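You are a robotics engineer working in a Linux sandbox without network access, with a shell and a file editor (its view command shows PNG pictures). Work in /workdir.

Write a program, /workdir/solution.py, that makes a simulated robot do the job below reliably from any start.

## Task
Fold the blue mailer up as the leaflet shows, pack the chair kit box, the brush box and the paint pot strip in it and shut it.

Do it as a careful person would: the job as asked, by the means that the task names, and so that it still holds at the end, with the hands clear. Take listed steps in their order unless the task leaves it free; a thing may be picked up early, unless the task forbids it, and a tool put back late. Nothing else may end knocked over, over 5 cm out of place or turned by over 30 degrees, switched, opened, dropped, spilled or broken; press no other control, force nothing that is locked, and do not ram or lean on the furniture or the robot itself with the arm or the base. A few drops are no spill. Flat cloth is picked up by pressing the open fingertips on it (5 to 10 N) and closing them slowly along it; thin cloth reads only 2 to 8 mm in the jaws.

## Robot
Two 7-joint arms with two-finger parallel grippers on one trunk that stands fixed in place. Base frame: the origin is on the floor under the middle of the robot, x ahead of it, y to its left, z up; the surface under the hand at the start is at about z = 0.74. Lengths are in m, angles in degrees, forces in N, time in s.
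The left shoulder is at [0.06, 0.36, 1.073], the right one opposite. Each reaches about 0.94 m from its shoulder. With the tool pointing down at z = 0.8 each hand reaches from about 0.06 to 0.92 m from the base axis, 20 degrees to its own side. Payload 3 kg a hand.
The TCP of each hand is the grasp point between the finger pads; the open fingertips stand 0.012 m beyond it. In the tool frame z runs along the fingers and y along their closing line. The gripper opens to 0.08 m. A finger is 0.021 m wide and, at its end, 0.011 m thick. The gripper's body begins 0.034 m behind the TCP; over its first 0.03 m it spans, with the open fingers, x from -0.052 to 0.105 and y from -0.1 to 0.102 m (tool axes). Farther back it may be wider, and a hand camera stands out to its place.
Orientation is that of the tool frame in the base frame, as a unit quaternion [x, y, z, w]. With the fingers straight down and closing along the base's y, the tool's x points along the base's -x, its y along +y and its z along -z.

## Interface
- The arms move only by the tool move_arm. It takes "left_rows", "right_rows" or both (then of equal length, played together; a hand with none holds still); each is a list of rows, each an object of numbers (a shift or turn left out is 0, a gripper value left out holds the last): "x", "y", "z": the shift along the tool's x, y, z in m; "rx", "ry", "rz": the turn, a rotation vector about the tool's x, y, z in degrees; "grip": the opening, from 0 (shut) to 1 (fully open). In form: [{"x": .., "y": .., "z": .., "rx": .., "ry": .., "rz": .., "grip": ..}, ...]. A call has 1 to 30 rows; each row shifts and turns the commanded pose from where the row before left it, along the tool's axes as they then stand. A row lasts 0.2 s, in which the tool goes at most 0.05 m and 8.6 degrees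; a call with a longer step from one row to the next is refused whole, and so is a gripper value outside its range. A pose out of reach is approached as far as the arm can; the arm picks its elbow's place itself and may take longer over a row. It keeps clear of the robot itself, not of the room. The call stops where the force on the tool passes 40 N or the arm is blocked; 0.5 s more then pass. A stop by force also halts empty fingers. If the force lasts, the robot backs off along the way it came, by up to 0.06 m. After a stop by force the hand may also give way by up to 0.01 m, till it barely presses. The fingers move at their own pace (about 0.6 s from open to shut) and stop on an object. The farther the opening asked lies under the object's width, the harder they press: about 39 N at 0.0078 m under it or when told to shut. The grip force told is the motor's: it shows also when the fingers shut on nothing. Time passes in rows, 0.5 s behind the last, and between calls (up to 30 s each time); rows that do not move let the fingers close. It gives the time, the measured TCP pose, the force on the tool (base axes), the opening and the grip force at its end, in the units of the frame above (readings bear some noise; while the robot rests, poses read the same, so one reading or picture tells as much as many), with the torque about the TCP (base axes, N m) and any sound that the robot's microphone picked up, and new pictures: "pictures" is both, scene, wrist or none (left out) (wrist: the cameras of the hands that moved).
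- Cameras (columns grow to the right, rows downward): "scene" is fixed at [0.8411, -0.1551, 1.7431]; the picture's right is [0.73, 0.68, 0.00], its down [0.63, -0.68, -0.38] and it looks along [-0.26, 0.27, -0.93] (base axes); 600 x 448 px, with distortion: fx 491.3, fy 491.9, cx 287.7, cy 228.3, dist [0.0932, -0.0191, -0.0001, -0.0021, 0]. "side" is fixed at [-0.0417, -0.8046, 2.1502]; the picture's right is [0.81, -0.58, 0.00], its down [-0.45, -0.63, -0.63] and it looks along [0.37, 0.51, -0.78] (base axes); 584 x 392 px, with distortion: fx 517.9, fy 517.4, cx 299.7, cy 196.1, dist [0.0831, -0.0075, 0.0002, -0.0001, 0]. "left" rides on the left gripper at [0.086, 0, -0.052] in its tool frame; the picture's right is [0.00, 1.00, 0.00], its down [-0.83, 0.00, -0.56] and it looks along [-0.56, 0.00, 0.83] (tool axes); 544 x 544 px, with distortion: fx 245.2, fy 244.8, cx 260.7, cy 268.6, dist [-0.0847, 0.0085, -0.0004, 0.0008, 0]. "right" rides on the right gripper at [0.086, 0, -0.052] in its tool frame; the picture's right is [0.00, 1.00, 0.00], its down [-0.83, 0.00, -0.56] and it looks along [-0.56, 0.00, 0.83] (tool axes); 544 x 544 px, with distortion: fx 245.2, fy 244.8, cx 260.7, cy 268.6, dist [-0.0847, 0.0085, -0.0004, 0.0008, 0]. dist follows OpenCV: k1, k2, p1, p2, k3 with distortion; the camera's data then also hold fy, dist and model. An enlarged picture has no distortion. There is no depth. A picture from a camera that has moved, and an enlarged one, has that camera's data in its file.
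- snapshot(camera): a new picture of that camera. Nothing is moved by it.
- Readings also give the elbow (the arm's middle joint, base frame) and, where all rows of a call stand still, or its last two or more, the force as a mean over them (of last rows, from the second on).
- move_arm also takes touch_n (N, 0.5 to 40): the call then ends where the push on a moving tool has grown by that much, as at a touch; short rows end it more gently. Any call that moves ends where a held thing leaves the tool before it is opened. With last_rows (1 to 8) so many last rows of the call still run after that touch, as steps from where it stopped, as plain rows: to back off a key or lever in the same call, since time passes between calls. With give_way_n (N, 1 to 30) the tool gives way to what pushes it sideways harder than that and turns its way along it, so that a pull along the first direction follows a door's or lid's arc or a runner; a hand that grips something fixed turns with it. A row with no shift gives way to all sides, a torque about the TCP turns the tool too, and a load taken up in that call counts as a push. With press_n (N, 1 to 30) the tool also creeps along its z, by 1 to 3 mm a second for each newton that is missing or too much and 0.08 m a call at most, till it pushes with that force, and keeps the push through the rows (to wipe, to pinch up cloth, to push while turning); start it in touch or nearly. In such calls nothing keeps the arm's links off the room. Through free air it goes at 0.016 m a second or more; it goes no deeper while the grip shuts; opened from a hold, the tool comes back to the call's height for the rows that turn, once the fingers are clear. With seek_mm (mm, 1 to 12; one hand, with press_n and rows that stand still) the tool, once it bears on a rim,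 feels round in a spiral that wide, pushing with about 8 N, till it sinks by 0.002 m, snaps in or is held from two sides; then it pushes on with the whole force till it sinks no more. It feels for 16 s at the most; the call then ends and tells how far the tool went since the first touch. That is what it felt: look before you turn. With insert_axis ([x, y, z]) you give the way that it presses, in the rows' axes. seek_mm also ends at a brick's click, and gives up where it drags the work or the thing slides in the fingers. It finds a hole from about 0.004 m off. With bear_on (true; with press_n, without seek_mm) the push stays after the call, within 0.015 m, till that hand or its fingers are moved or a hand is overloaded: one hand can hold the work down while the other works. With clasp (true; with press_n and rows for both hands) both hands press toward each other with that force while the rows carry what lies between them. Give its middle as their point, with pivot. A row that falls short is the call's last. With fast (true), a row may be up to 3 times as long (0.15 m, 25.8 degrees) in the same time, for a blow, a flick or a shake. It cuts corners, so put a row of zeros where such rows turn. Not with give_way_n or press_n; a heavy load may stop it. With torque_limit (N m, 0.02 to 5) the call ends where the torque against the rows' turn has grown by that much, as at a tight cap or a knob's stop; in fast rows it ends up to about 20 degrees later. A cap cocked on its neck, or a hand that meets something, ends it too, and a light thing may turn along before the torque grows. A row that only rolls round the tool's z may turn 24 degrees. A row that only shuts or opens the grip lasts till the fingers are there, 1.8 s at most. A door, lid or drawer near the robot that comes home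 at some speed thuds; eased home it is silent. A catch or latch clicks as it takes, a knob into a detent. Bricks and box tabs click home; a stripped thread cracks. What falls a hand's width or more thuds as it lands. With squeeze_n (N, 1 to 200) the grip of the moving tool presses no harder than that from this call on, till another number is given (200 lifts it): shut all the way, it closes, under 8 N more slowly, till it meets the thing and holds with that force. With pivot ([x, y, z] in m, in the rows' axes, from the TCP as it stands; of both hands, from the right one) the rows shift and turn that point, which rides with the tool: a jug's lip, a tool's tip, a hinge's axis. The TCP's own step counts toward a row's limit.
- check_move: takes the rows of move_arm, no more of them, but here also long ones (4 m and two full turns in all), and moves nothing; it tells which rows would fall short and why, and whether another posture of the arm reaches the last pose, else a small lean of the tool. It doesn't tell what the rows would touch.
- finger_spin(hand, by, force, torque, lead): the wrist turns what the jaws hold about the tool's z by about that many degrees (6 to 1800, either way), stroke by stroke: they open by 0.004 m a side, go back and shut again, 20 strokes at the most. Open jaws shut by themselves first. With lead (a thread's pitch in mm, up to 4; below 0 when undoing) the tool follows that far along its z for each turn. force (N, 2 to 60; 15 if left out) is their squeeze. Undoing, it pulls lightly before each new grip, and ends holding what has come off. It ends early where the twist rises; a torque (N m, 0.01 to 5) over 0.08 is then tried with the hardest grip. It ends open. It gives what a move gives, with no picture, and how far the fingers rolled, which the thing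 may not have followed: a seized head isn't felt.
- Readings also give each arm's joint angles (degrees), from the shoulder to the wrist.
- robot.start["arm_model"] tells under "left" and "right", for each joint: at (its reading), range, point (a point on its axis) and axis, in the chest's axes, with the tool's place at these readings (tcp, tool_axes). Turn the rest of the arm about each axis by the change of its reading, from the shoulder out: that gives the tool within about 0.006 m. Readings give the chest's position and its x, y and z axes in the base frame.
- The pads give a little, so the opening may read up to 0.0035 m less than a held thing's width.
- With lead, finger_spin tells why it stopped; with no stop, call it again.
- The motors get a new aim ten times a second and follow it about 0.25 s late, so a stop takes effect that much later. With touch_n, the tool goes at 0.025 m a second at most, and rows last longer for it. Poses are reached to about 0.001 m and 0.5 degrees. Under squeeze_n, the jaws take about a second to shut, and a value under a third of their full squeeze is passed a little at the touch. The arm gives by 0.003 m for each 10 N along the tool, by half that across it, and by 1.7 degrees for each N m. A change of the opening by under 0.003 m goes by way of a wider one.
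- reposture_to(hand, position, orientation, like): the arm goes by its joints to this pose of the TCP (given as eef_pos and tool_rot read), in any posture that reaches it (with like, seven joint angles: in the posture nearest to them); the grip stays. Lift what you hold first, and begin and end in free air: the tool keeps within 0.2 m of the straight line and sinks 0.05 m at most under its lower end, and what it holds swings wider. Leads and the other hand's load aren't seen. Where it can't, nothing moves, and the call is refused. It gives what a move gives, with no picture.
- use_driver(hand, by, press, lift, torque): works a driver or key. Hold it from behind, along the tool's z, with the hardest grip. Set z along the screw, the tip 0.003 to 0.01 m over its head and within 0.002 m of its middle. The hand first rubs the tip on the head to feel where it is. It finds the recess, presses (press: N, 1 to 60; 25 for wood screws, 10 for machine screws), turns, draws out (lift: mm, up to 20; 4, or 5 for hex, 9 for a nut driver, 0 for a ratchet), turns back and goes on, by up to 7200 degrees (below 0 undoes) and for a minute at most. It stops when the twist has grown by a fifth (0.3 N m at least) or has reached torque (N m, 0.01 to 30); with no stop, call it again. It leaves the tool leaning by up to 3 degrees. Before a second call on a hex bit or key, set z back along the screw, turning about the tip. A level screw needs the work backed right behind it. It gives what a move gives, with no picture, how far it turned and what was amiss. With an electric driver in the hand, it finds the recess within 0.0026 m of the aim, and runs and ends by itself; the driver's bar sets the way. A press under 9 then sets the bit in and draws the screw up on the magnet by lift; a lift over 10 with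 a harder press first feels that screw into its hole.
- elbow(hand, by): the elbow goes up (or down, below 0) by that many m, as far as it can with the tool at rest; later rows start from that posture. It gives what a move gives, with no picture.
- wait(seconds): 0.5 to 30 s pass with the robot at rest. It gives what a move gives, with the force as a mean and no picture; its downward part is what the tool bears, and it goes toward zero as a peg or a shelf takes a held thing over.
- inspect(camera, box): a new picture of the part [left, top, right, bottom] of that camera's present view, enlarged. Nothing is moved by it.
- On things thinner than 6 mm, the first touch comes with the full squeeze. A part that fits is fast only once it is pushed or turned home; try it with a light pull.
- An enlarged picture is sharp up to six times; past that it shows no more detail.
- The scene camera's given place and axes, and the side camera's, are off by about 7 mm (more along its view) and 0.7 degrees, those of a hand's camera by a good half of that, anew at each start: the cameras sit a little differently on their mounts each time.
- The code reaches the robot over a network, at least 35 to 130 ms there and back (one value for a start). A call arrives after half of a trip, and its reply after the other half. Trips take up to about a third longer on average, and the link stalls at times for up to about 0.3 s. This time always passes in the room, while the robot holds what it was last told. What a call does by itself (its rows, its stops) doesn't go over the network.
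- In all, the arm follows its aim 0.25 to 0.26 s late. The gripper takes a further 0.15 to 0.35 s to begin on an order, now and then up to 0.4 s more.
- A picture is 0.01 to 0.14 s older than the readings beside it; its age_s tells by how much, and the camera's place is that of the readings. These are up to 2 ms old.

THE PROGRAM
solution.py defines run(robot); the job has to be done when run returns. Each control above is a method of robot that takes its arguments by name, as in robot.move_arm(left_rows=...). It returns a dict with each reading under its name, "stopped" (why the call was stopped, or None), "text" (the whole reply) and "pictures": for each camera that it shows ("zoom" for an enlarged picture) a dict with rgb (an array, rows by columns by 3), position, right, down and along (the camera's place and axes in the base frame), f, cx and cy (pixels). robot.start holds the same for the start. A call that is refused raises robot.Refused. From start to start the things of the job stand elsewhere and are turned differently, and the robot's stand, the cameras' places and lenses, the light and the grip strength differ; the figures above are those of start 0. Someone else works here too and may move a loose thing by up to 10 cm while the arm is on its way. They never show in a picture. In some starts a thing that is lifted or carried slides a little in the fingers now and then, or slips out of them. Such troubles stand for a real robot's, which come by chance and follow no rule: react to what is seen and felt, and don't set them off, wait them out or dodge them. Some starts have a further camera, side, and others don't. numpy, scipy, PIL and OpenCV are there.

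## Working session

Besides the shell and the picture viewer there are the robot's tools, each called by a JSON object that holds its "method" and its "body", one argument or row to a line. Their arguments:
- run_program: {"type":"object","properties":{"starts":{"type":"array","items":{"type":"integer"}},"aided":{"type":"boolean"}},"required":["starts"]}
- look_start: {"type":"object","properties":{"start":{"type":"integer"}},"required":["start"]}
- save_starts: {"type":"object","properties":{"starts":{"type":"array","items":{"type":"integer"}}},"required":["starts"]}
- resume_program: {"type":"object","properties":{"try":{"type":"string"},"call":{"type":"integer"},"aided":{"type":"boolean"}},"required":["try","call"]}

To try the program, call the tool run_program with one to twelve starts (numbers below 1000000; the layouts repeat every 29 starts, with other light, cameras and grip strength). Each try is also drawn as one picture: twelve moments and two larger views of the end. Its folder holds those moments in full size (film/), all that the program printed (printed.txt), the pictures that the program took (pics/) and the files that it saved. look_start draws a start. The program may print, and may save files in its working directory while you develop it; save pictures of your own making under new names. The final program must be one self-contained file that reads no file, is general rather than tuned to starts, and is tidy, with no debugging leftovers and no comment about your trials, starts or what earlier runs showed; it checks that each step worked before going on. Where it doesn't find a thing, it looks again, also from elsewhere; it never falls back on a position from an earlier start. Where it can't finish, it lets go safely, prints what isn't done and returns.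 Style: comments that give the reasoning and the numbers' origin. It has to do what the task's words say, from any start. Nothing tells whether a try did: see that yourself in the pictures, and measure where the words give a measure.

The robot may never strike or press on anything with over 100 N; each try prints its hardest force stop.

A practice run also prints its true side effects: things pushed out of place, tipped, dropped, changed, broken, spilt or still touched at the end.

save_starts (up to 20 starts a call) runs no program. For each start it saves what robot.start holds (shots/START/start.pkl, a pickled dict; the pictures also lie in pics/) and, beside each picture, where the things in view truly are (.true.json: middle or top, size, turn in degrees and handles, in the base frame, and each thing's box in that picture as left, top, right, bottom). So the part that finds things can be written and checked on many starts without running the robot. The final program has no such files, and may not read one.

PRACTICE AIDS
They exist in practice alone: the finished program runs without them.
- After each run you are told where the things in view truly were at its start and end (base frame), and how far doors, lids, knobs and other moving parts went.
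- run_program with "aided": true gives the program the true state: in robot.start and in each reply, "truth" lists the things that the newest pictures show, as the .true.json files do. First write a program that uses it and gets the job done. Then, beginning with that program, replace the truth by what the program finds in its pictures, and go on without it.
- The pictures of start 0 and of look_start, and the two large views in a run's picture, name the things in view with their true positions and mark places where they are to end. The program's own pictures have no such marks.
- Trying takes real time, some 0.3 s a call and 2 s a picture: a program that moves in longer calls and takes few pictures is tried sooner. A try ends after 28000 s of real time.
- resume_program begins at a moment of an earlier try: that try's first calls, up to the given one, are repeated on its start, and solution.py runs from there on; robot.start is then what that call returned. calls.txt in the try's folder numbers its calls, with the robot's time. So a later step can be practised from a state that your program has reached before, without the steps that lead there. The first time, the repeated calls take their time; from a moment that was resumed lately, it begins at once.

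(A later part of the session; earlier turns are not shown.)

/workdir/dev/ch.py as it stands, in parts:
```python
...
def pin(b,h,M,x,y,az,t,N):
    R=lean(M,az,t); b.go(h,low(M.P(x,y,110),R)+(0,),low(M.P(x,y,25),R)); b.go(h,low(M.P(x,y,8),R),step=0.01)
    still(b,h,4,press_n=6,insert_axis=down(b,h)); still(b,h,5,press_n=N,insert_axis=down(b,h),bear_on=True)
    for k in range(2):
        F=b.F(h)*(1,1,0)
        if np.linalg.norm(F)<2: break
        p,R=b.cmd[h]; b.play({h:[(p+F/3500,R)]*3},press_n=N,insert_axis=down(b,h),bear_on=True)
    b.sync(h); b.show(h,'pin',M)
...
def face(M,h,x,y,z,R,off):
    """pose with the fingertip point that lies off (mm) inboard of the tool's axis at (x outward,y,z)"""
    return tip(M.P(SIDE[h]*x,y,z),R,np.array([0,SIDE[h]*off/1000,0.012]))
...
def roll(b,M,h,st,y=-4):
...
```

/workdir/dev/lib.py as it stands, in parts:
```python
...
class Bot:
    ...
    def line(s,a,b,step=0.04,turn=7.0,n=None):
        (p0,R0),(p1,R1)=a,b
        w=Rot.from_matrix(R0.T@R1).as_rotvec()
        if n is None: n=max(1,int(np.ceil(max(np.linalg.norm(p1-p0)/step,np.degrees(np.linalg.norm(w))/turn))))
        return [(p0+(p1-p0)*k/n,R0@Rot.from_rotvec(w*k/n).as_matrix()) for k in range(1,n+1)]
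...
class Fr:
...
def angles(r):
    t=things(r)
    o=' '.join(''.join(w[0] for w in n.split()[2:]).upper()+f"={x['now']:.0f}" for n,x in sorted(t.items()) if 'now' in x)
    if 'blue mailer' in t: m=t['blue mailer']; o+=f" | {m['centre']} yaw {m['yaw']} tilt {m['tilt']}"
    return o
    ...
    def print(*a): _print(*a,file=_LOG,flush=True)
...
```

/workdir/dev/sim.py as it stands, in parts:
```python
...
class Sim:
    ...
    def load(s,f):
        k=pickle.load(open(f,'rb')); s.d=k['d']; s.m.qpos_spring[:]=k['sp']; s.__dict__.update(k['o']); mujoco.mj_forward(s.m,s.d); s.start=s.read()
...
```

View /workdir/runs/057_start25/film.png

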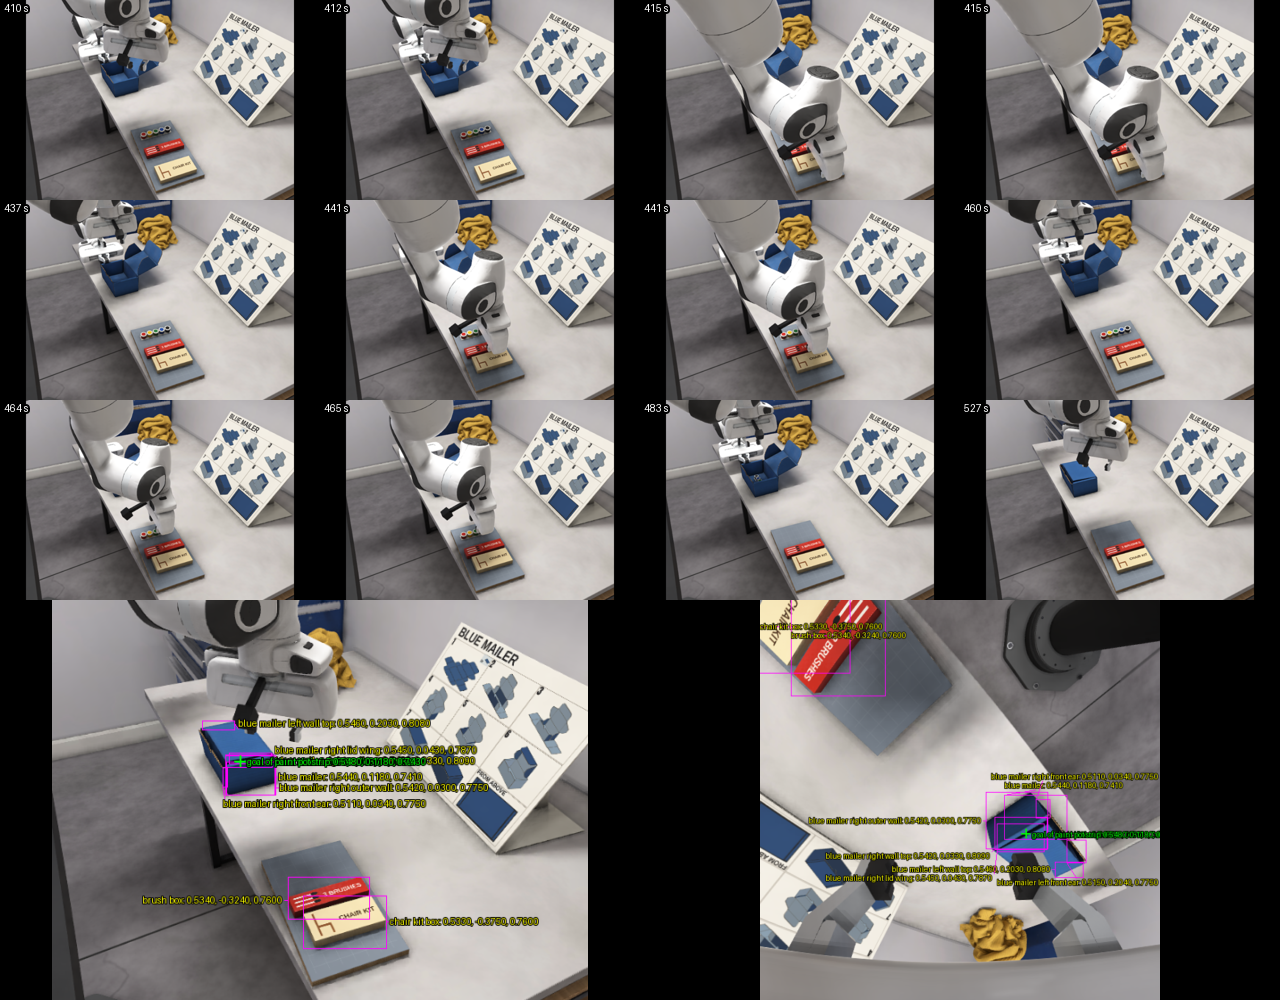

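```bash
cd /workdir; ls runs/057_start25/pics | tail -5; python3 - <<'E'
import cv2,glob,numpy as np
f=sorted(glob.glob('/workdir/runs/057_start25/film/*.png'))[-1]; a=cv2.imread(f); print(a.shape)
g=sorted(glob.glob('/workdir/runs/057_start25/pics/*side.png'))[-1]; b=cv2.imread(g); print(b.shape)
h,w=a.shape[:2]
A=cv2.resize(a[int(h*.25):int(h*.55),int(w*.2):int(w*.5)],(600,448),interpolation=cv2.INTER_CUBIC)
cv2.imwrite('/workdir/tmp/v.png',np.hstack([A,cv2.resize(b,(667,448))]))
E
```

```text
410_side.png
412_side.json
412_side.png
414_side.json
414_side.png
(400, 640, 3)
(392, 584, 3)
```

View /workdir/tmp/v.png

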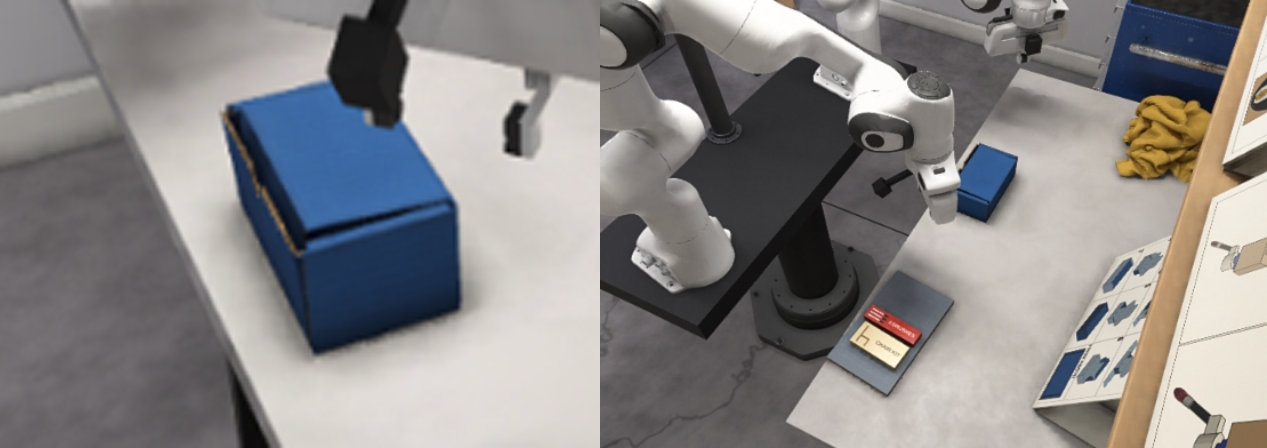

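```bash
cd /workdir; cat dev/layouts2.py; python3 dev/layouts2.py; ls -t tmp | head -3
```

```text
import sys; sys.path.insert(0,'dev')
from lib import *
from sim import PAN,rect
ims=[]; S=0.004
xs=np.arange(1.15,0.25,-S); ys=np.arange(0.8,-0.55,-S)
G=np.stack([*np.meshgrid(xs,ys,indexing='ij'),np.full((len(xs),len(ys)),0.74)],-1)
px=lambda P: np.round(np.stack([(0.8-P[...,1])/S,(1.15-P[...,0])/S],-1)).astype(np.int32)
for k in range(29):
    s=pickle.load(open(f'shots/{k}/start.pkl','rb')); o=[]
    for c in ('scene','side'):
        if c not in s['pictures']: o.append(o[0]*0); continue
        p=s['pictures'][c]; uv=project(p,G).astype(np.float32); o.append(cv2.remap(p['rgb'],uv[...,0],uv[...,1],cv2.INTER_LINEAR))
    im=np.where((o[1].sum(-1)==0)[...,None],o[0],o[1]).copy()
    T={}
    for c in s['pictures']:
        T.update({t['name']:t for t in json.load(open(f'shots/{k}/pics/000_{c}.true.json'))['things']})
    m=T['blue mailer']; M=Fr([*m['centre'][:2],0.74],m['yaw'])
    for v in PAN.values(): cv2.polylines(im,[px(np.array([M.P(x,y,0) for x,y in v[4]]))],True,(255,255,0),1)
    if 'packing board' in T:
        m2=T['packing board']; B=Fr([*m2['centre'][:2],0.74],m2['yaw']); cv2.polylines(im,[px(np.array([B.P(x,y,0) for x,y in rect(-75,75,-125,125)]))],True,(255,0,0),1)
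    cv2.line(im,(200,215),(200,225),(255,0,0))
    cv2.putText(im,f"{k} {m['yaw']:.0f}",(3,15),0,0.55,(255,255,0),2); ims.append(im)
    print(k,m['centre'][:2],m['yaw'],T.get('packing board',{}).get('centre'),T.get('packing board',{}).get('yaw'),list(s['pictures']),[n for n in T if 'mailer' not in n and n not in('packing board','chair kit box','brush box','paint pot strip')])
ims.append(ims[0]*0)
cv2.imwrite('tmp/a.png',np.vstack([np.hstack(ims[i:i+5]) for i in range(0,30,5)])[...,::-1])
0 [0.581, 0.227] -117.0 [0.716, -0.206, 0.746] -43.0 ['scene', 'right', 'left', 'side'] []
1 [0.521, 0.128] -21.0 [0.531, -0.181, 0.746] -99.0 ['scene', 'right', 'left', 'side'] []
2 [0.526, 0.245] -48.0 [0.657, -0.234, 0.746] 55.0 ['scene', 'right', 'left', 'side'] []
3 [0.542, 0.123] -75.0 [0.681, -0.275, 0.746] 94.0 ['scene', 'right', 'left', 'side'] []
4 [0.549, 0.13] -97.0 [0.706, -0.213, 0.746] 155.0 ['scene', 'right', 'left', 'side'] []
5 [0.578, 0.139] -59.0 None None ['scene', 'right', 'left', 'side'] []
6 [0.583, 0.299] -120.0 [0.554, -0.032, 0.746] 86.0 ['scene', 'right', 'left', 'side'] []
7 [0.52, 0.065] -54.0 [0.664, -0.311, 0.746] -150.0 ['scene', 'right', 'left', 'side'] []
8 [0.461, 0.179] -105.0 [0.514, -0.212, 0.746] 142.0 ['scene', 'right', 'left', 'side'] []
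9 [0.628, 0.235] -99.0 [0.653, -0.123, 0.746] -105.0 ['scene', 'right', 'left', 'side'] []
10 [0.528, 0.199] -50.0 [0.614, -0.126, 0.746] -112.0 ['scene', 'right', 'left', 'side'] []
11 [0.726, 0.341] 142.0 [0.675, -0.149, 0.746] -171.0 ['scene', 'right', 'left', 'side'] []
12 [0.711, 0.182] 57.0 None None ['scene', 'right', 'left', 'side'] []
13 [0.499, 0.171] -71.0 [0.662, -0.269, 0.746] 178.0 ['scene', 'right', 'left', 'side'] []
14 [0.608, 0.362] -113.0 [0.688, -0.101, 0.746] -16.0 ['scene', 'right', 'left', 'side'] []
15 [0.586, 0.059] -72.0 None None ['scene', 'right', 'left', 'side'] []
16 [0.524, 0.085] -100.0 [0.628, -0.331, 0.746] 108.0 ['scene', 'right', 'left', 'side'] []
17 [0.55, 0.222] -131.0 [0.515, -0.132, 0.746] 120.0 ['scene', 'right', 'left', 'side'] []
18 [0.619, 0.184] -20.0 None None ['scene', 'right', 'left', 'side'] []
19 [0.53, 0.23] -94.0 None None ['scene', 'right', 'left', 'side'] []
20 [0.672, 0.232] 160.0 [0.754, -0.141, 0.746] -92.0 ['scene', 'right', 'left', 'side'] []
21 [0.45, 0.166] -84.0 [0.551, -0.233, 0.746] 173.0 ['scene', 'right', 'left', 'side'] []
22 [0.531, 0.167] -99.0 None None ['scene', 'right', 'left', 'side'] []
23 [0.553, 0.151] -60.0 None None ['scene', 'right', 'left', 'side'] []
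24 [0.649, 0.098] 44.0 [0.611, -0.319, 0.746] -9.0 ['scene', 'right', 'left', 'side'] []
25 [0.596, 0.073] -99.0 None None ['scene', 'right', 'left', 'side'] []
26 [0.544, 0.089] -100.0 [0.64, -0.265, 0.746] 44.0 ['scene', 'right', 'left', 'side'] []
27 [0.776, 0.199] 72.0 [0.774, -0.217, 0.746] -119.0 ['scene', 'right', 'left', 'side'] []
28 [0.635, 0.223] -73.0 [0.651, -0.163, 0.746] -128.0 ['scene', 'right', 'left', 'side'] []
a.png
v.png
s.png
```

View /workdir/tmp/a.png

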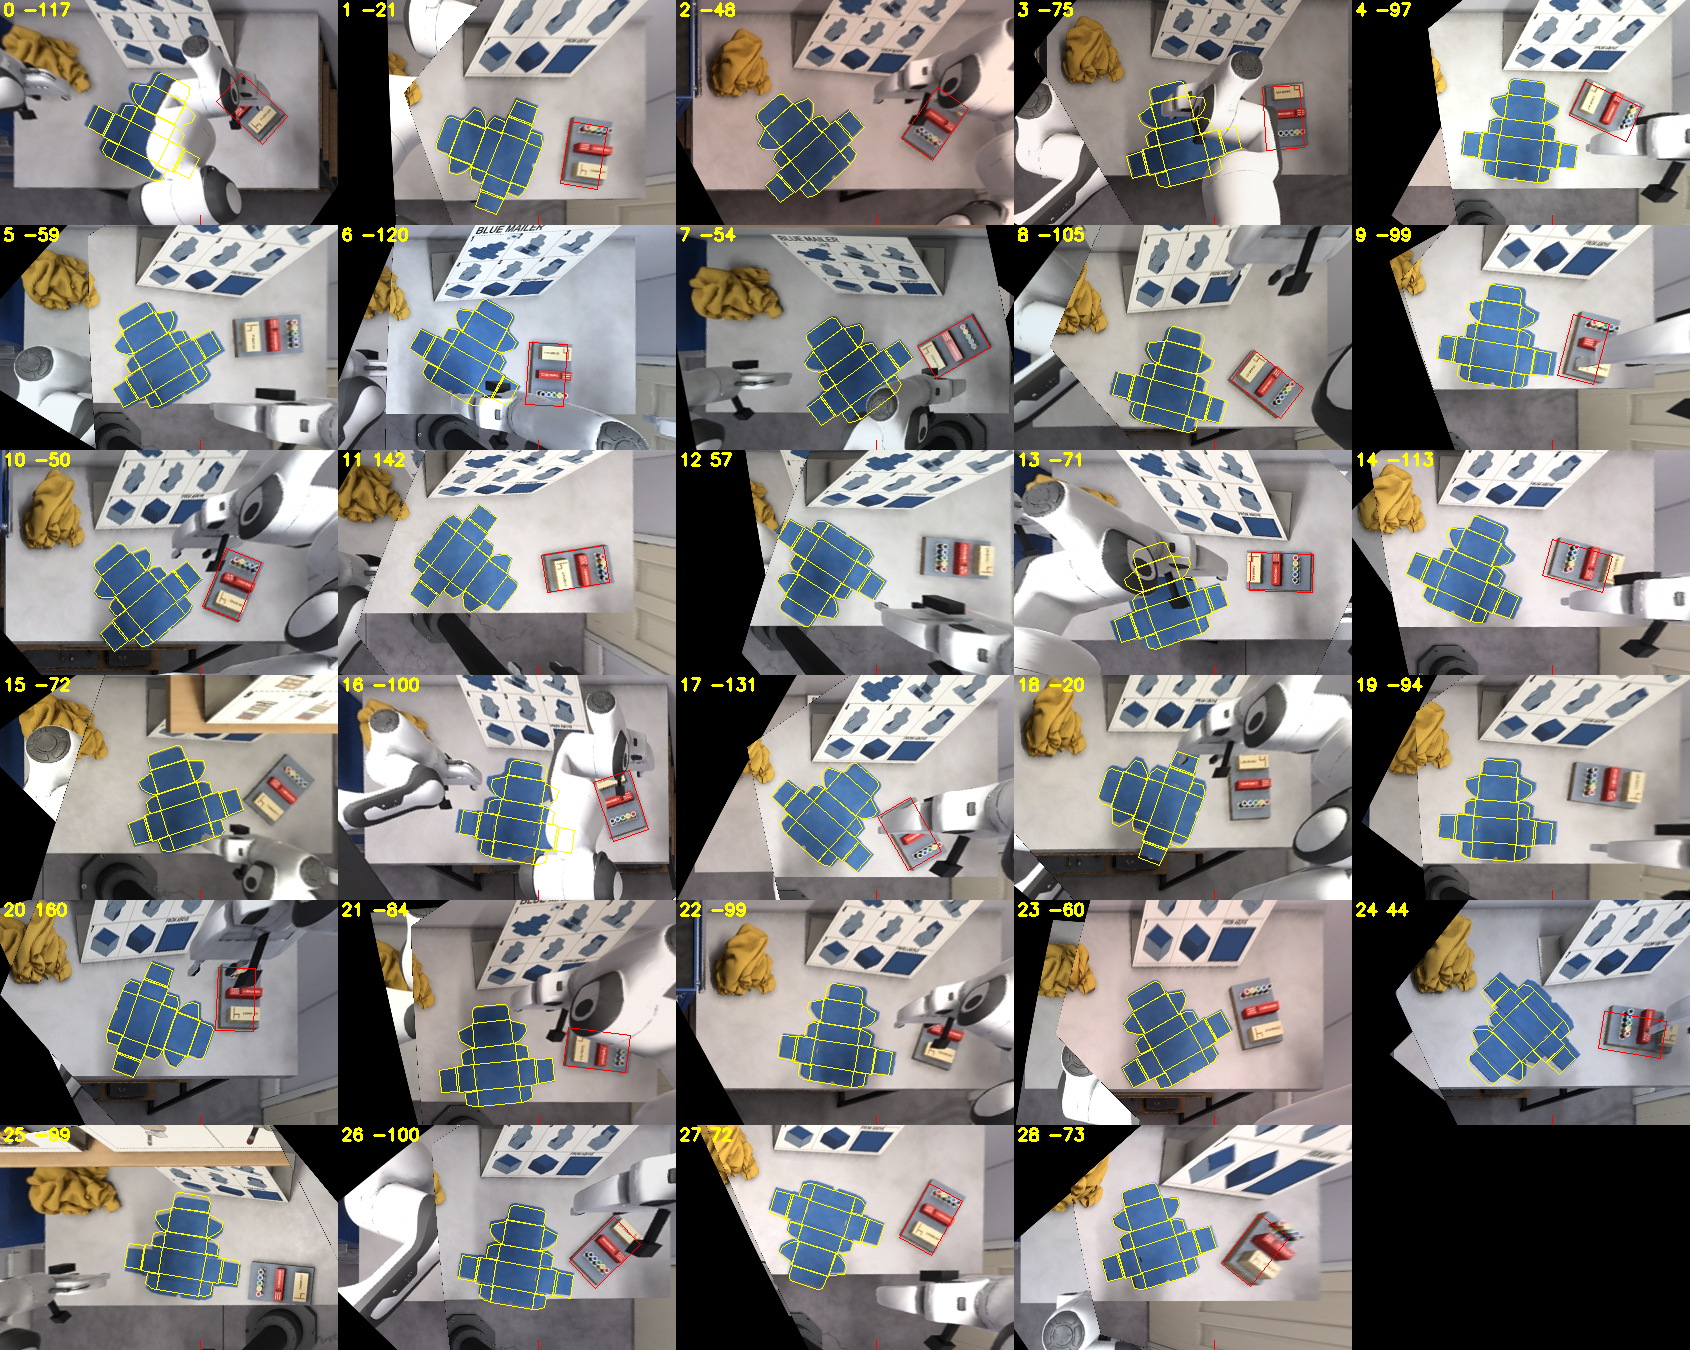

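```bash
mkdir -p /workdir/dev/src; cd /workdir/dev/src
cat > a_base.py <<'E'
"""Fold the blue mailer as its leaflet shows, pack the three things in it and shut it.

The blank is slid to the table's edge, where a finger gets under its front wall.  From then on
one hand holds the box while the other folds.  A crease springs back to about 0.63 of its
deepest fold, so each flap is folded well past its place first.  Before and after each step the
hand cameras fit a jointed model of the card, which gives the box's place and tells whether the
step worked.

Lengths are in mm, angles in degrees, forces in N.  Most poses are written in the box's frame:
origin on the table under the middle of the floor panel, x to the right, y toward the lid.
"""
import itertools

import cv2
import numpy as np
from scipy import ndimage, sparse
from scipy.optimize import least_squares
from scipy.sparse.csgraph import dijkstra
from scipy.spatial.transform import Rotation

X, Y, Z = np.eye(3)
LEFT, RIGHT = -1, 1              # also the sign of x on that side of the box
FRONT, BACK = -1, 1              # the sign of y
NAME = {LEFT: 'left', RIGHT: 'right', }
TABLE = 740.0                    # height of the table top, from the robot's description
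SHOULDER = {LEFT: np.array([60.0, 360.0]), RIGHT: np.array([60.0, -360.0])}
REACH = 790.0                    # from the shoulder, level, with the fingers straight down
FINGER_END = 12.0                # the fingertips stand this far beyond the TCP
FINGER_HALF = 10.5               # half a finger's width
FINGER_THICK = 11.0


class Trouble(Exception):
    """A step did not go as planned."""


# ---------------------------------------------------------------------------------- geometry

def cs(angle):
    return np.cos(np.radians(angle)), np.sin(np.radians(angle))


def unit(v):
    return np.asarray(v, float) / np.linalg.norm(v)


def wrap(angle):
    return (angle + 180) % 360 - 180


def rot(axis, angle):
    return cv2.Rodrigues(unit(axis) * np.radians(angle))[0]


def axes(z, y):
    """Tool axes with the fingers along z and their closing line as near to y as it can be."""
    z = unit(z)
    y = unit(y - z * (y @ z))
    return np.column_stack([np.cross(y, z), y, z])


def leaning(azimuth, lean):
    """Tool axes with the hand's body leaning toward the azimuth, its camera on the upper side."""
    return rot(Z, azimuth) @ rot(Y, lean) @ axes(-Z, Y)


def outward(side):
    """The azimuth that points away from the box on this side."""
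    return 90 - 90 * side


def between(keys, count):
    """Rows of numbers that run through the keys, count to each stretch, the first key left out."""
    keys = np.array(keys, float)
    return [a + (b - a) * k / count for a, b in zip(keys, keys[1:]) for k in range(1, count + 1)]


class Pose:
    """Place and axes of the TCP, with an opening of the jaws if that is to change."""

    def __init__(self, p, R, gap=None):
        self.p, self.R, self.gap = np.array(p, float), R, gap

    def moved(self, x=0.0, y=0.0, z=0.0):
        return Pose(self.p + (x, y, z), self.R)

    def back(self, distance):
        return Pose(self.p - distance * self.R[:, 2], self.R)

    def opened(self, gap):
        return Pose(self.p, self.R, gap)


def tip(point, R, x=0.0, y=0.0, gap=None):
    """The pose that brings the spot (x, y) of the plane of the fingertips' ends to the point."""
    return Pose(np.asarray(point, float) - R @ (x, y, FINGER_END), R, gap)


class Frame:
    """A frame that lies on the table."""

    def __init__(self, x, y, yaw):
        self.x, self.y, self.yaw = x, y, yaw
        self.origin, self.R = np.array([x, y, TABLE]), rot(Z, yaw)

    def point(self, p):
        return self.origin + np.asarray(p, float) @ self.R.T

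    def local(self, p):
        return (np.asarray(p, float) - self.origin) @ self.R

    def pose(self, pose):
        return Pose(self.point(pose.p), self.R @ pose.R, pose.gap)

    def local_pose(self, pose):
        return Pose(self.local(pose.p), self.R.T @ pose.R, pose.gap)


ROOM = Frame(0.0, 0.0, 0.0)      # the base frame, with z counted from the table top


# ------------------------------------------------------------------------------------ motion

class Arms:
    """Moves the hands through poses given in self.frame, or in a frame named in the call."""

    GIVE = np.array([0.15, 0.15, 0.3])       # mm a newton along the tool's axes

    def __init__(self, robot):
        self.robot, self.reading, self.frame = robot, robot.start, ROOM
        self.aim, self.heard = {}, ''
        for side in NAME:
            self.catch_up(side)

    def call(self, control, **arguments):
        try:
            reply = getattr(self.robot, control)(**arguments)
        except self.robot.Refused as refusal:
            raise Trouble(f'{control} was refused: {refusal}')
        if 'left_eef_pos' in reply:
            self.reading = reply
        self.heard += ''.join(line for line in reply['text'].split('\n') if line.startswith('heard'))
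        return reply

    def measured(self, side):
        """The hand's pose in the base frame."""
        name = NAME[side]
        return Pose(1000 * np.array(self.reading[name + '_eef_pos']),
                    Rotation.from_quat(self.reading[name + '_tool_rot']).as_matrix())

    def pose(self, side):
        return self.frame.local_pose(self.measured(side))

    def aimed(self, side):
        return self.frame.local_pose(self.aim[side])

    def force(self, side):
        return np.array(self.reading[NAME[side] + '_contact_force']) @ self.frame.R

    def gap(self, side):
        return 1000 * self.reading[NAME[side] + '_finger_gap']

    def loaded(self, side):
        return np.linalg.norm(self.force(side)) > 2.5        # a free hand reads up to 2 N

    def catch_up(self, side):
        """Rows count from the commanded pose: the measured one plus what the arm gives."""
        pose = self.measured(side)
        if self.loaded(side):
            pose.p -= pose.R @ (self.GIVE * (pose.R.T @ self.frame.R @ self.force(side)))
        self.aim[side] = pose

    def together(self, paths, step=40.0, turn=7.0, frame=None, **options):
        """Moves the hands in step through their lists of poses; tells why it stopped, if it did."""
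        frame = frame or self.frame
        rows, ends, at = {s: [] for s in paths}, {s: [] for s in paths}, dict(self.aim)
        for goals in zip(*paths.values()):
            goals = dict(zip(paths, map(frame.pose, goals)))
            spin = {s: Rotation.from_matrix(at[s].R.T @ g.R).as_rotvec(degrees=True) for s, g in goals.items()}
            count = max(1, *(int(np.ceil(max(np.linalg.norm(g.p - at[s].p) / step, np.linalg.norm(spin[s]) / turn)))
                             for s, g in goals.items()))
            for side, goal in goals.items():
                shift, twist = (goal.p - at[side].p) / count, spin[side] / count
                for k in range(count):
                    row = dict(zip(('x', 'y', 'z', 'rx', 'ry', 'rz'),
                                   map(float, [*(at[side].R.T @ shift / 1000), *twist])))
                    if k == 0 and goal.gap is not None:
                        row['grip'] = float(np.clip(goal.gap / 80, 0, 1))
                    at[side] = Pose(at[side].p + shift, at[side].R @ cv2.Rodrigues(np.radians(twist))[0])
                    rows[side].append(row)
                    ends[side].append(at[side])
        for first in range(0, len(next(iter(rows.values()))), 30):
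            part = slice(first, first + 30)
            reply = self.call('move_arm', **{NAME[s] + '_rows': rows[s][part] for s in paths}, **options)
            stop, short = reply['stopped'], 'out of reach' in reply['text']
            miss = max(np.linalg.norm(self.measured(s).p - ends[s][part][-1].p) for s in paths)
            last = part.stop >= len(next(iter(rows.values())))
            for side in paths:
                self.aim[side] = ends[side][part][-1]
                if stop or short or 'press_n' in options or (last and not self.loaded(side)):
                    self.catch_up(side)
            if stop and 'as much as was asked' not in stop and 'left the tool' not in stop:
                raise Trouble(stop)
            if short and miss > 4 and 'press_n' not in options:
                raise Trouble('a pose was out of reach')
            if stop:
                return stop
        return None

    def go(self, side, *poses, **options):
        return self.together({side: poses}, **options)

    def grip(self, side, gap, **options):
        self.go(side, self.aimed(side).opened(gap), **options)

    def press(self, side, *forces, way=-Z, rows=5, **options):
        """Pushes with each force in turn.  A first touch above 6 N would overshoot to a force stop."""
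        for force in forces:
            here = self.aimed(side)
            self.go(side, *[here] * rows, press_n=force, insert_axis=[float(v) for v in here.R.T @ way], **options)

    def reposture(self, side, pose, joints):
        """Goes to the pose through free air, in the arm's posture nearest to these joint angles."""
        pose = self.frame.pose(pose)
        self.call('reposture_to', hand=NAME[side], position=[float(v) for v in pose.p / 1000],
                  orientation=[float(v) for v in Rotation.from_matrix(pose.R).as_quat()], like=list(joints))
        self.catch_up(side)

E
sed -i "s/NAME = {LEFT: 'left', RIGHT: 'right', }/NAME = {LEFT: 'left', RIGHT: 'right'}/" a_base.py
cat > b_card.py <<'E'

# ---------------------------------------------------------------------------------- the card
# The die-cut as measured in enlarged pictures.  The card is 3 thick and creased at mid depth.

HALF_CARD = 1.5
HALF_WIDTH, HALF_DEPTH = 88.2, 51.5          # of the floor panel
FRONT_HEIGHT, BACK_HEIGHT, LID_LENGTH = 65.5, 67.1, 99.5
EAR_CREASE, WING_CREASE = 85.0, 77.2         # their distance from the middle
MIDDLE = np.array([0.0, 47.0, 0.0])          # about the blank's centre of area
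END = {FRONT: 'front', BACK: 'back'}


def part(side, name):
    return f'{NAME[side]} {name}'


def ear(side, end):
    return part(side, END[end] + ' ear')


def rectangle(x0, x1, y0, y1):
    return [(x0, y0), (x1, y0), (x1, y1), (x0, y1)]


def cut_panels():
    """name: (parent, way from the crease to the free edge, the crease's distance that way, outline)."""
    tuck = [(72.5, 218.1), (72.5, 259), (69.6, 270), (61.5, 278), (50.5, 281)]
    flap = [(85, 54.3), (127, 54.3), (132, 59), (132, 101), (107, 114.5), (85, 116)]
    wing = [(77.2, 121.7), (86.7, 122.5), (96.4, 125.8), (105.6, 131.1), (115.8, 140), (125.6, 150.3),
            (135, 163), (135, 191), (77.2, 212.2)]
    panels = {'floor': (None, Y, 0, rectangle(-88.2, 88.2, -51.5, 51.5)),
              'front wall': ('floor', -Y, 51.5, rectangle(-85, 85, -117, -51.5)),
              'back wall': ('floor', Y, 51.5, rectangle(-85, 85, 51.5, 118.6)),
              'lid': ('back wall', Y, 118.6, rectangle(-77.5, 77.5, 118.6, 218.1)),
              'tuck flap': ('lid', Y, 218.1, tuck + [(-x, y) for x, y in tuck[::-1]])}
    for side in NAME:
        for name, parent, crease, outline in (
                ('front ear', 'front wall', 85, [(x, -y) for x, y in flap]),
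                ('back ear', 'back wall', 85, flap),
                ('lid wing', 'lid', 77.2, wing),
                ('outer wall', 'floor', 88.2, rectangle(88.2, 155.3, -52.7, 52.7)),
                ('wall top', part(side, 'outer wall'), 155.3, rectangle(155.3, 162.2, -48.7, 48.7)),
                ('inner wall', part(side, 'wall top'), 162.2,
                 [(162.2, -48.5), (226.5, -45.6), (226.5, 45.6), (162.2, 48.5)])):
            panels[part(side, name)] = (parent, side * X, crease, [(side * x, y) for x, y in outline])
    return panels


PANELS = cut_panels()
FLAT = {name: 0.0 for name in PANELS if name != 'floor'}


def outline_points(spacing):
    """Points along the edges of all panels of the flat blank."""
    points = []
    for _, _, _, outline in PANELS.values():
        for a, b in zip(np.array(outline, float), np.roll(outline, -1, axis=0)):
            points += list(np.linspace(a, b, int(np.linalg.norm(b - a) / spacing) + 1, endpoint=False))
    return np.array(points)


def on_lid(back, lid, along, off=0.0):
    """(y, z) of the point that lies along the lid from its crease and off its inner face."""
    c, s = cs(back + lid)
    return np.array([HALF_DEPTH + BACK_HEIGHT * cs(back)[0] + along * c - off * s,
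                     HALF_CARD + BACK_HEIGHT * cs(back)[1] + along * s + off * c])


# The things to pack, widest first so that they stack: length and width.  All are 16 high.
THINGS = {'chair kit box': (112, 52), 'brush box': (125, 32), 'paint pot strip': (108, 22)}
THING_HEIGHT = 16.0
BOARD_HALF, BOARD_HEIGHT = np.array([75.0, 125.0]), 12.0     # the board that they lie on

E
cat > d_plan.py <<'E'

# ------------------------------------------------------------- planning the slide of the blank
# Flat card gives nothing to grip, and a finger on top drags it only about half as far as it
# goes.  But two shut grippers in opposite inner corners of the outline cage it, and it follows
# them exactly.  A corner is given by the middle of the fingertips that sit in it (11 from both
# edges) and by the way out of it.

def cages():
    """Each pair of corners that faces one another, as {hand: (place, way out)}, for both hands."""
    pairs = []
    for side in NAME:
        front_ear = (np.array([side * 143.0, -63.7]), np.array([side, -1.0]))
        back_ear = (np.array([-side * 143.0, 63.7]), np.array([-side, 1.0]))
        tuck = (np.array([-side * 83.5, 229.1]), np.array([-side, 1.0]))
        for a, b in ((front_ear, back_ear), (front_ear, tuck)):
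            pairs += [{LEFT: a, RIGHT: b}, {LEFT: b, RIGHT: a}]
    return pairs


CAGES = cages()


def about_middle(x, y, yaw):
    """The frame of a blank whose centre of area lies at (x, y)."""
    return Frame(*((x, y) - (rot(Z, yaw) @ MIDDLE)[:2]), yaw)


def plan_carry(blank, goal, edge, clearance):
    """The first carry on the cheapest way to the goal, as (cage, frames); None if none can start.

    The search runs on a lattice of places, turns and cages.  clearance(points) tells how far
    points on the table are from anything that must not be touched.
    """
    cell, turn, regrip = 12.0, 5.0, 60.0     # a change of cage costs as much as 60 cells
    start, end = blank.point(MIDDLE)[:2], goal.point(MIDDLE)[:2]
    lines = [np.arange(np.floor((min(a, b) - e) / cell) - 8, np.ceil((max(a, b) - e) / cell) + 9) * cell + e
             for a, b, e in zip(start, end, end)]
    yaws = goal.yaw + np.arange(0, 360, turn)
    middle = np.stack(np.meshgrid(*lines, indexing='ij'), -1)[:, :, None]
    spins = np.array([rot(Z, yaw)[:2, :2] for yaw in yaws])

    def placed(point):
        return middle + spins @ (point - MIDDLE[:2])

    room = np.min([clearance(placed(point)) for point in outline_points(35)], axis=0)
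    first = (*(np.argmin(abs(line - a)) for line, a in zip(lines, start)),
             int(round((blank.yaw - goal.yaw) / turn)) % len(yaws))
    last = (*(np.argmin(abs(line - a)) for line, a in zip(lines, end)), 0)
    # The blank may start nearer to something than is liked, and its weight stays on the table.
    free = (room >= min(12.0, room[first], room[last])) & (middle[..., 0] > min(edge + 100, start[0] - cell))
    usable = []
    for cage in CAGES:
        tips = {side: placed(place + 7 * way) for side, (place, way) in cage.items()}
        across = tips[LEFT] - tips[RIGHT]
        # With the hands' line more than 55 degrees off the shoulders' the arms would meet.
        ok = free & (abs(np.arctan2(across[..., 0], across[..., 1])) < np.radians(55))
        for side, p in tips.items():
            ok &= (np.linalg.norm(p - SHOULDER[side], axis=-1) < REACH) & (p[..., 0] > edge) & (clearance(p) > 24)
        usable.append(ok)
    usable = np.array(usable)
    number = np.cumsum(usable).reshape(usable.shape) - 1
    links = []
    for shift in itertools.product((-1, 0, 1), repeat=3):
        both = usable & np.roll(usable, shift, (1, 2, 3))
        both[:, [0, -1]] = both[:, :, [0, -1]] = False       # only the turn wraps round
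        if any(shift):
            links.append((both, np.roll(number, shift, (1, 2, 3)), np.linalg.norm(shift)))
    for shift in range(1, len(CAGES)):
        links.append((usable & np.roll(usable, shift, 0), np.roll(number, shift, 0), regrip))
    nodes = np.argwhere(usable)
    sources, targets = ([number[(k, *cell_)] for k in range(len(CAGES)) if usable[(k, *cell_)]]
                        for cell_ in (first, last))
    if not sources or not targets:
        return None
    graph = sparse.coo_matrix((np.concatenate([np.full(both.sum(), cost) for both, _, cost in links]),
                               (np.concatenate([number[both] for both, _, _ in links]),
                                np.concatenate([other[both] for both, other, _ in links]))), (len(nodes),) * 2)
    cost, onward, _ = dijkstra(graph, directed=False, indices=targets, min_only=True, return_predecessors=True)
    node = min(sources, key=lambda n: cost[n])
    if not np.isfinite(cost[node]):
        return None
    cage, frames = nodes[node][0], []
    while node >= 0 and nodes[node][0] == cage:
        _, i, j, k = nodes[node]
        frames.append(about_middle(lines[0][i], lines[1][j], yaws[k]))
        node = onward[node]
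    return CAGES[cage], frames

E
cd /workdir; python3 - <<'E'
import pickle,numpy as np
s=pickle.load(open('shots/25/start.pkl','rb')); print([k for k in s]); print({k:(v if k!='rgb' else v.shape) for k,v in s['pictures']['left'].items()})
E
sed -n '150,260p' dev/sim.py | cut -c1-260; cat dev/f
```

```text
['stopped', 'text', 'time', 'left_eef_pos', 'left_tool_rot', 'left_contact_force', 'left_torque', 'left_finger_gap', 'left_grasp_force', 'left_joint angles', 'left_elbow', 'right_eef_pos', 'right_tool_rot', 'right_contact_force', 'right_torque', 'right_finger_gap', 'right_grasp_force', 'right_joint angles', 'right_elbow', 'chest position', 'chest axes', 'pictures', 'arm_model']
{'position': array([0.5546, 0.1391, 1.0676]), 'right': array([-0.    ,  1.    ,  0.0011]), 'down': array([ 8.274e-01, -6.000e-04,  5.616e-01]), 'along': array([ 0.5616,  0.0009, -0.8274]), 'f': 245.2, 'cx': 260.7, 'cy': 268.6, 'fy': 244.8, 'dist': array([-0.0847,  0.0085, -0.0004,  0.0008,  0.    ]), 'model': 'radial', 'age_s': 0.095, 'rgb': (544, 544, 3)}
            if k%5==0: s.watch()
            for h in to:
                F=s.force(h)[0]; s.pk=max(s.pk,np.linalg.norm(F))
                if np.linalg.norm(F)>40: return 'the force passed its limit '+h
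                if s.tn and np.linalg.norm(F-s.F0[h])>s.tn: return 'touch'
    def reach(s):
        for h,A in s.arm.items():
            A.q,e=A.ik(*s.cmd[h],n=6); mg=np.degrees(np.minimum(A.q-A.rng[:,0],A.rng[:,1]-A.q))
            if e>0.003: s.notes['REACH '+h]=max(s.notes.get('REACH '+h,0),round(e*1000))
            if mg.min()<6: s.notes[f'lim {h} j{mg.argmin()+1}']=round(np.degrees(A.q[mg.argmin()]))
        a,b=[A.balls(A.q) for A in s.arm.values()]
        g=(np.linalg.norm(a[:,None,:3]-b[None,:,:3],axis=2)-a[:,None,3]-b[None,:,3]).min()
        if g<0.07: s.notes['armgap']=min(s.notes.get('armgap',99),round(g*1000))
        for h,k in(('left',a),('right',b)):
            z=(k[:,2]-k[:,3]-0.74)[(k[:,0]+k[:,3]>s.edge)|(k[:,0]-k[:,3]<0.2)]
            if len(z) and z.min()<0.04: s.notes['low '+h]=min(s.notes.get('low '+h,99),round(z.min()*1000))
    def move_arm(s,left_rows=None,right_rows=None,touch_n=None,press_n=None,bear_on=False,insert_axis=(0,0,1),squeeze_n=None,pictures=None,fast=False):
        rows={h:r for h,r in(('left',left_rows),('right',right_rows)) if r}; stop=None; s.tn=touch_n; s.F0={h:s.force(h)[0] for h in rows}; s.sound=[]
        for h in rows:
            s.bear.pop(h,None)
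            if squeeze_n: s.sq[h]=min(26,squeeze_n)
        pr={h:(press_n,np.array(insert_axis,float)) for h in rows} if press_n else None
        for i in range(len(list(rows.values())[0])):
            to={}; T=0.2
            for h,rs in rows.items():
                r=rs[i]; p,R=s.cmd[h]; dv=np.array([r.get(k,0) for k in'xyz']); w=np.array([r.get('r'+k,0) for k in'xyz'])
                assert np.linalg.norm(dv)<0.0501*(1+2*fast) and np.linalg.norm(w)<8.61*(1+2*fast),'row too long'
                to[h]=(p+R@dv,R@cv2.Rodrigues(np.radians(w))[0])
                if touch_n: T=max(T,np.linalg.norm(dv)/0.025)
                if 'grip' in r:
                    if not dv.any() or np.abs(np.r_[dv,w]).max()<1e-9: T=max(T,abs(r['grip']-s.grip[h])*0.7)
                    s.grip[h]=r['grip']
            stop=s.run(T,to,pr); s.reach()
            if s.rec and i%s.rec==s.rec-1: s.shot()
            if stop: break
        s.tn=None; s.run(0.3,None,pr)
        if bear_on: s.bear.update(pr)
        return s.read(stop)
    tn=None
    def snapshot(s,camera=None): return s.read()
    def wait(s,seconds): s.run(min(seconds,1)); return s.read()
    def read(s,stop=None):
        r=dict(stopped=stop,text='\n'.join('sound: '+k for k in s.sound),time=s.d.time)
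        for h in s.cmd:
            p,R=s.pose(h); F,T=s.force(h)
            r.update({h+'_eef_pos':p,h+'_tool_rot':Rot.from_matrix(R).as_quat(),h+'_contact_force':F,h+'_torque':T,h+'_finger_gap':2*s.d.joint(h[0].upper()+'+').qpos[0],h+'_joint angles':np.degrees(s.arm[h].q)})
        def thing(n,k):
            p,R=s.pose(k); return dict(name=n,centre=np.round(p,4).tolist(),yaw=round(np.degrees(np.arctan2(R[1,0],R[0,0])),1),tilt=round(np.degrees(np.arccos(min(1,R[2,2])))))
        r['truth']=[thing('blue mailer','base')]+[thing(n,n) for n in ITEMS]+[dict(name='blue mailer '+n,now=np.degrees(s.d.qpos[a])) for n,a in zip(PAN,s.adr)]
        return r
    def report(s):
        o={}
        for (a,b),v in s.touch.items():
            k=a.replace('+tip','t').replace('-tip','t').replace('+shank','s').replace('-shank','s')+'/'+(''.join(w[0] for w in b.split()).upper() if ' ' in b else b)
            if ' ' in a: k=''.join(w[0] for w in a.split()).upper()+k[len(a):]
            o[k]=max(o.get(k,0),v)
        t=' '.join(f'{k}:{v:.0f}' for k,v in sorted(o.items()))+f' peak {s.pk:.0f} '+(str(s.notes) if s.notes else ''); s.touch={}; s.notes={}; s.pk=0; return t
    views=((-150,30),); size=(400,300); scale=900; at=None
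    def shot(s,tag=''):
        for az,el in s.views: s.frames.append(s.draw(az,el,tag))
    def draw(s,az,el,tag=''):
        W,H=s.size; az,el=np.radians([az,el]); n=np.array([np.cos(az)*np.cos(el),np.sin(az)*np.cos(el),np.sin(el)]); r=np.array([-np.sin(az),np.cos(az),0]); C=np.array([r,np.cross(r,n),n])
        c=s.pose('base')[0]+[0,0,0.05] if s.at is None else np.array(s.at); im=np.full((H,W,3),245,np.uint8); zb=np.full((H,W),-1e9); yy,xx=np.mgrid[:H,:W]; wire=[]
        for i,g in enumerate(s.gn):
            R=s.d.geom_xmat[i].reshape(3,3); col=np.array((200,200,200) if g in('table','board') else (230,90,60) if g[0]=='L' else (60,170,60) if g[0]=='R' else (220,180,90) if g in ITEMS else (90,140,230))
            for e,P in s.faces[g]:
                N=C@R@e
                if N[2]<1e-3: continue
                Q=(P@R.T+s.d.geom_xpos[i]-c)@C.T*s.scale+[W/2,H/2,0]; pts=np.round(Q[:,:2]*16).astype(np.int32)
                if g[1:] in('body','cyl','cam'):
                    if g[1:]!='cyl' or len(P)>4 or i%1==0 and abs(N[2])<0.3: wire.append((pts,col))
                    continue
                k=np.zeros((H,W),np.uint8); cv2.fillConvexPoly(k,pts,1,8,4); cv2.polylines(k,[pts],True,2,1,8,4)
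                z=np.minimum(Q[0,2]-((xx-Q[0,0])*N[0]+(yy-Q[0,1])*N[1])/N[2],Q[:,2].max()); ok=(k>0)&(z>zb)
                zb[ok]=z[ok]; im[ok]=col*(0.6+0.4*abs(N@[0.3,-0.7,0.65])); im[ok&(k==2)]=col*0.35
        for pts,col in wire: cv2.polylines(im,[pts],True,col.tolist(),1,cv2.LINE_AA,4)
        cv2.putText(im,tag,(3,13),0,0.45,(0,0,0),1); cv2.rectangle(im,(0,0),(W-1,H-1),(0,0,0)); return im
    def sheet(s,cols=4,f='/workdir/tmp/s.png'):
        F=s.frames+[s.frames[0]*0]*(-len(s.frames)%cols); cv2.imwrite(f,np.vstack([np.hstack(F[i:i+cols]) for i in range(0,len(F),cols)])[...,::-1]); s.frames=[]
#!/bin/bash
sed -E 's/ (L|R)(BE|FE|IW|OW|WT)=(89|90|91)//g; s/ [LR][BF]E\/[LR](IW|OW|WT):[0-9]//g; s/ base[01]*\/[LR]T:[0-9]//g' | awk '/^   \[/{if(p)print p; p=$0; next} /^      /{sub(/^ +/," ");print p $0; p=""; next} {if(p)print p; p=""; print} END{if(p)print p}'
```

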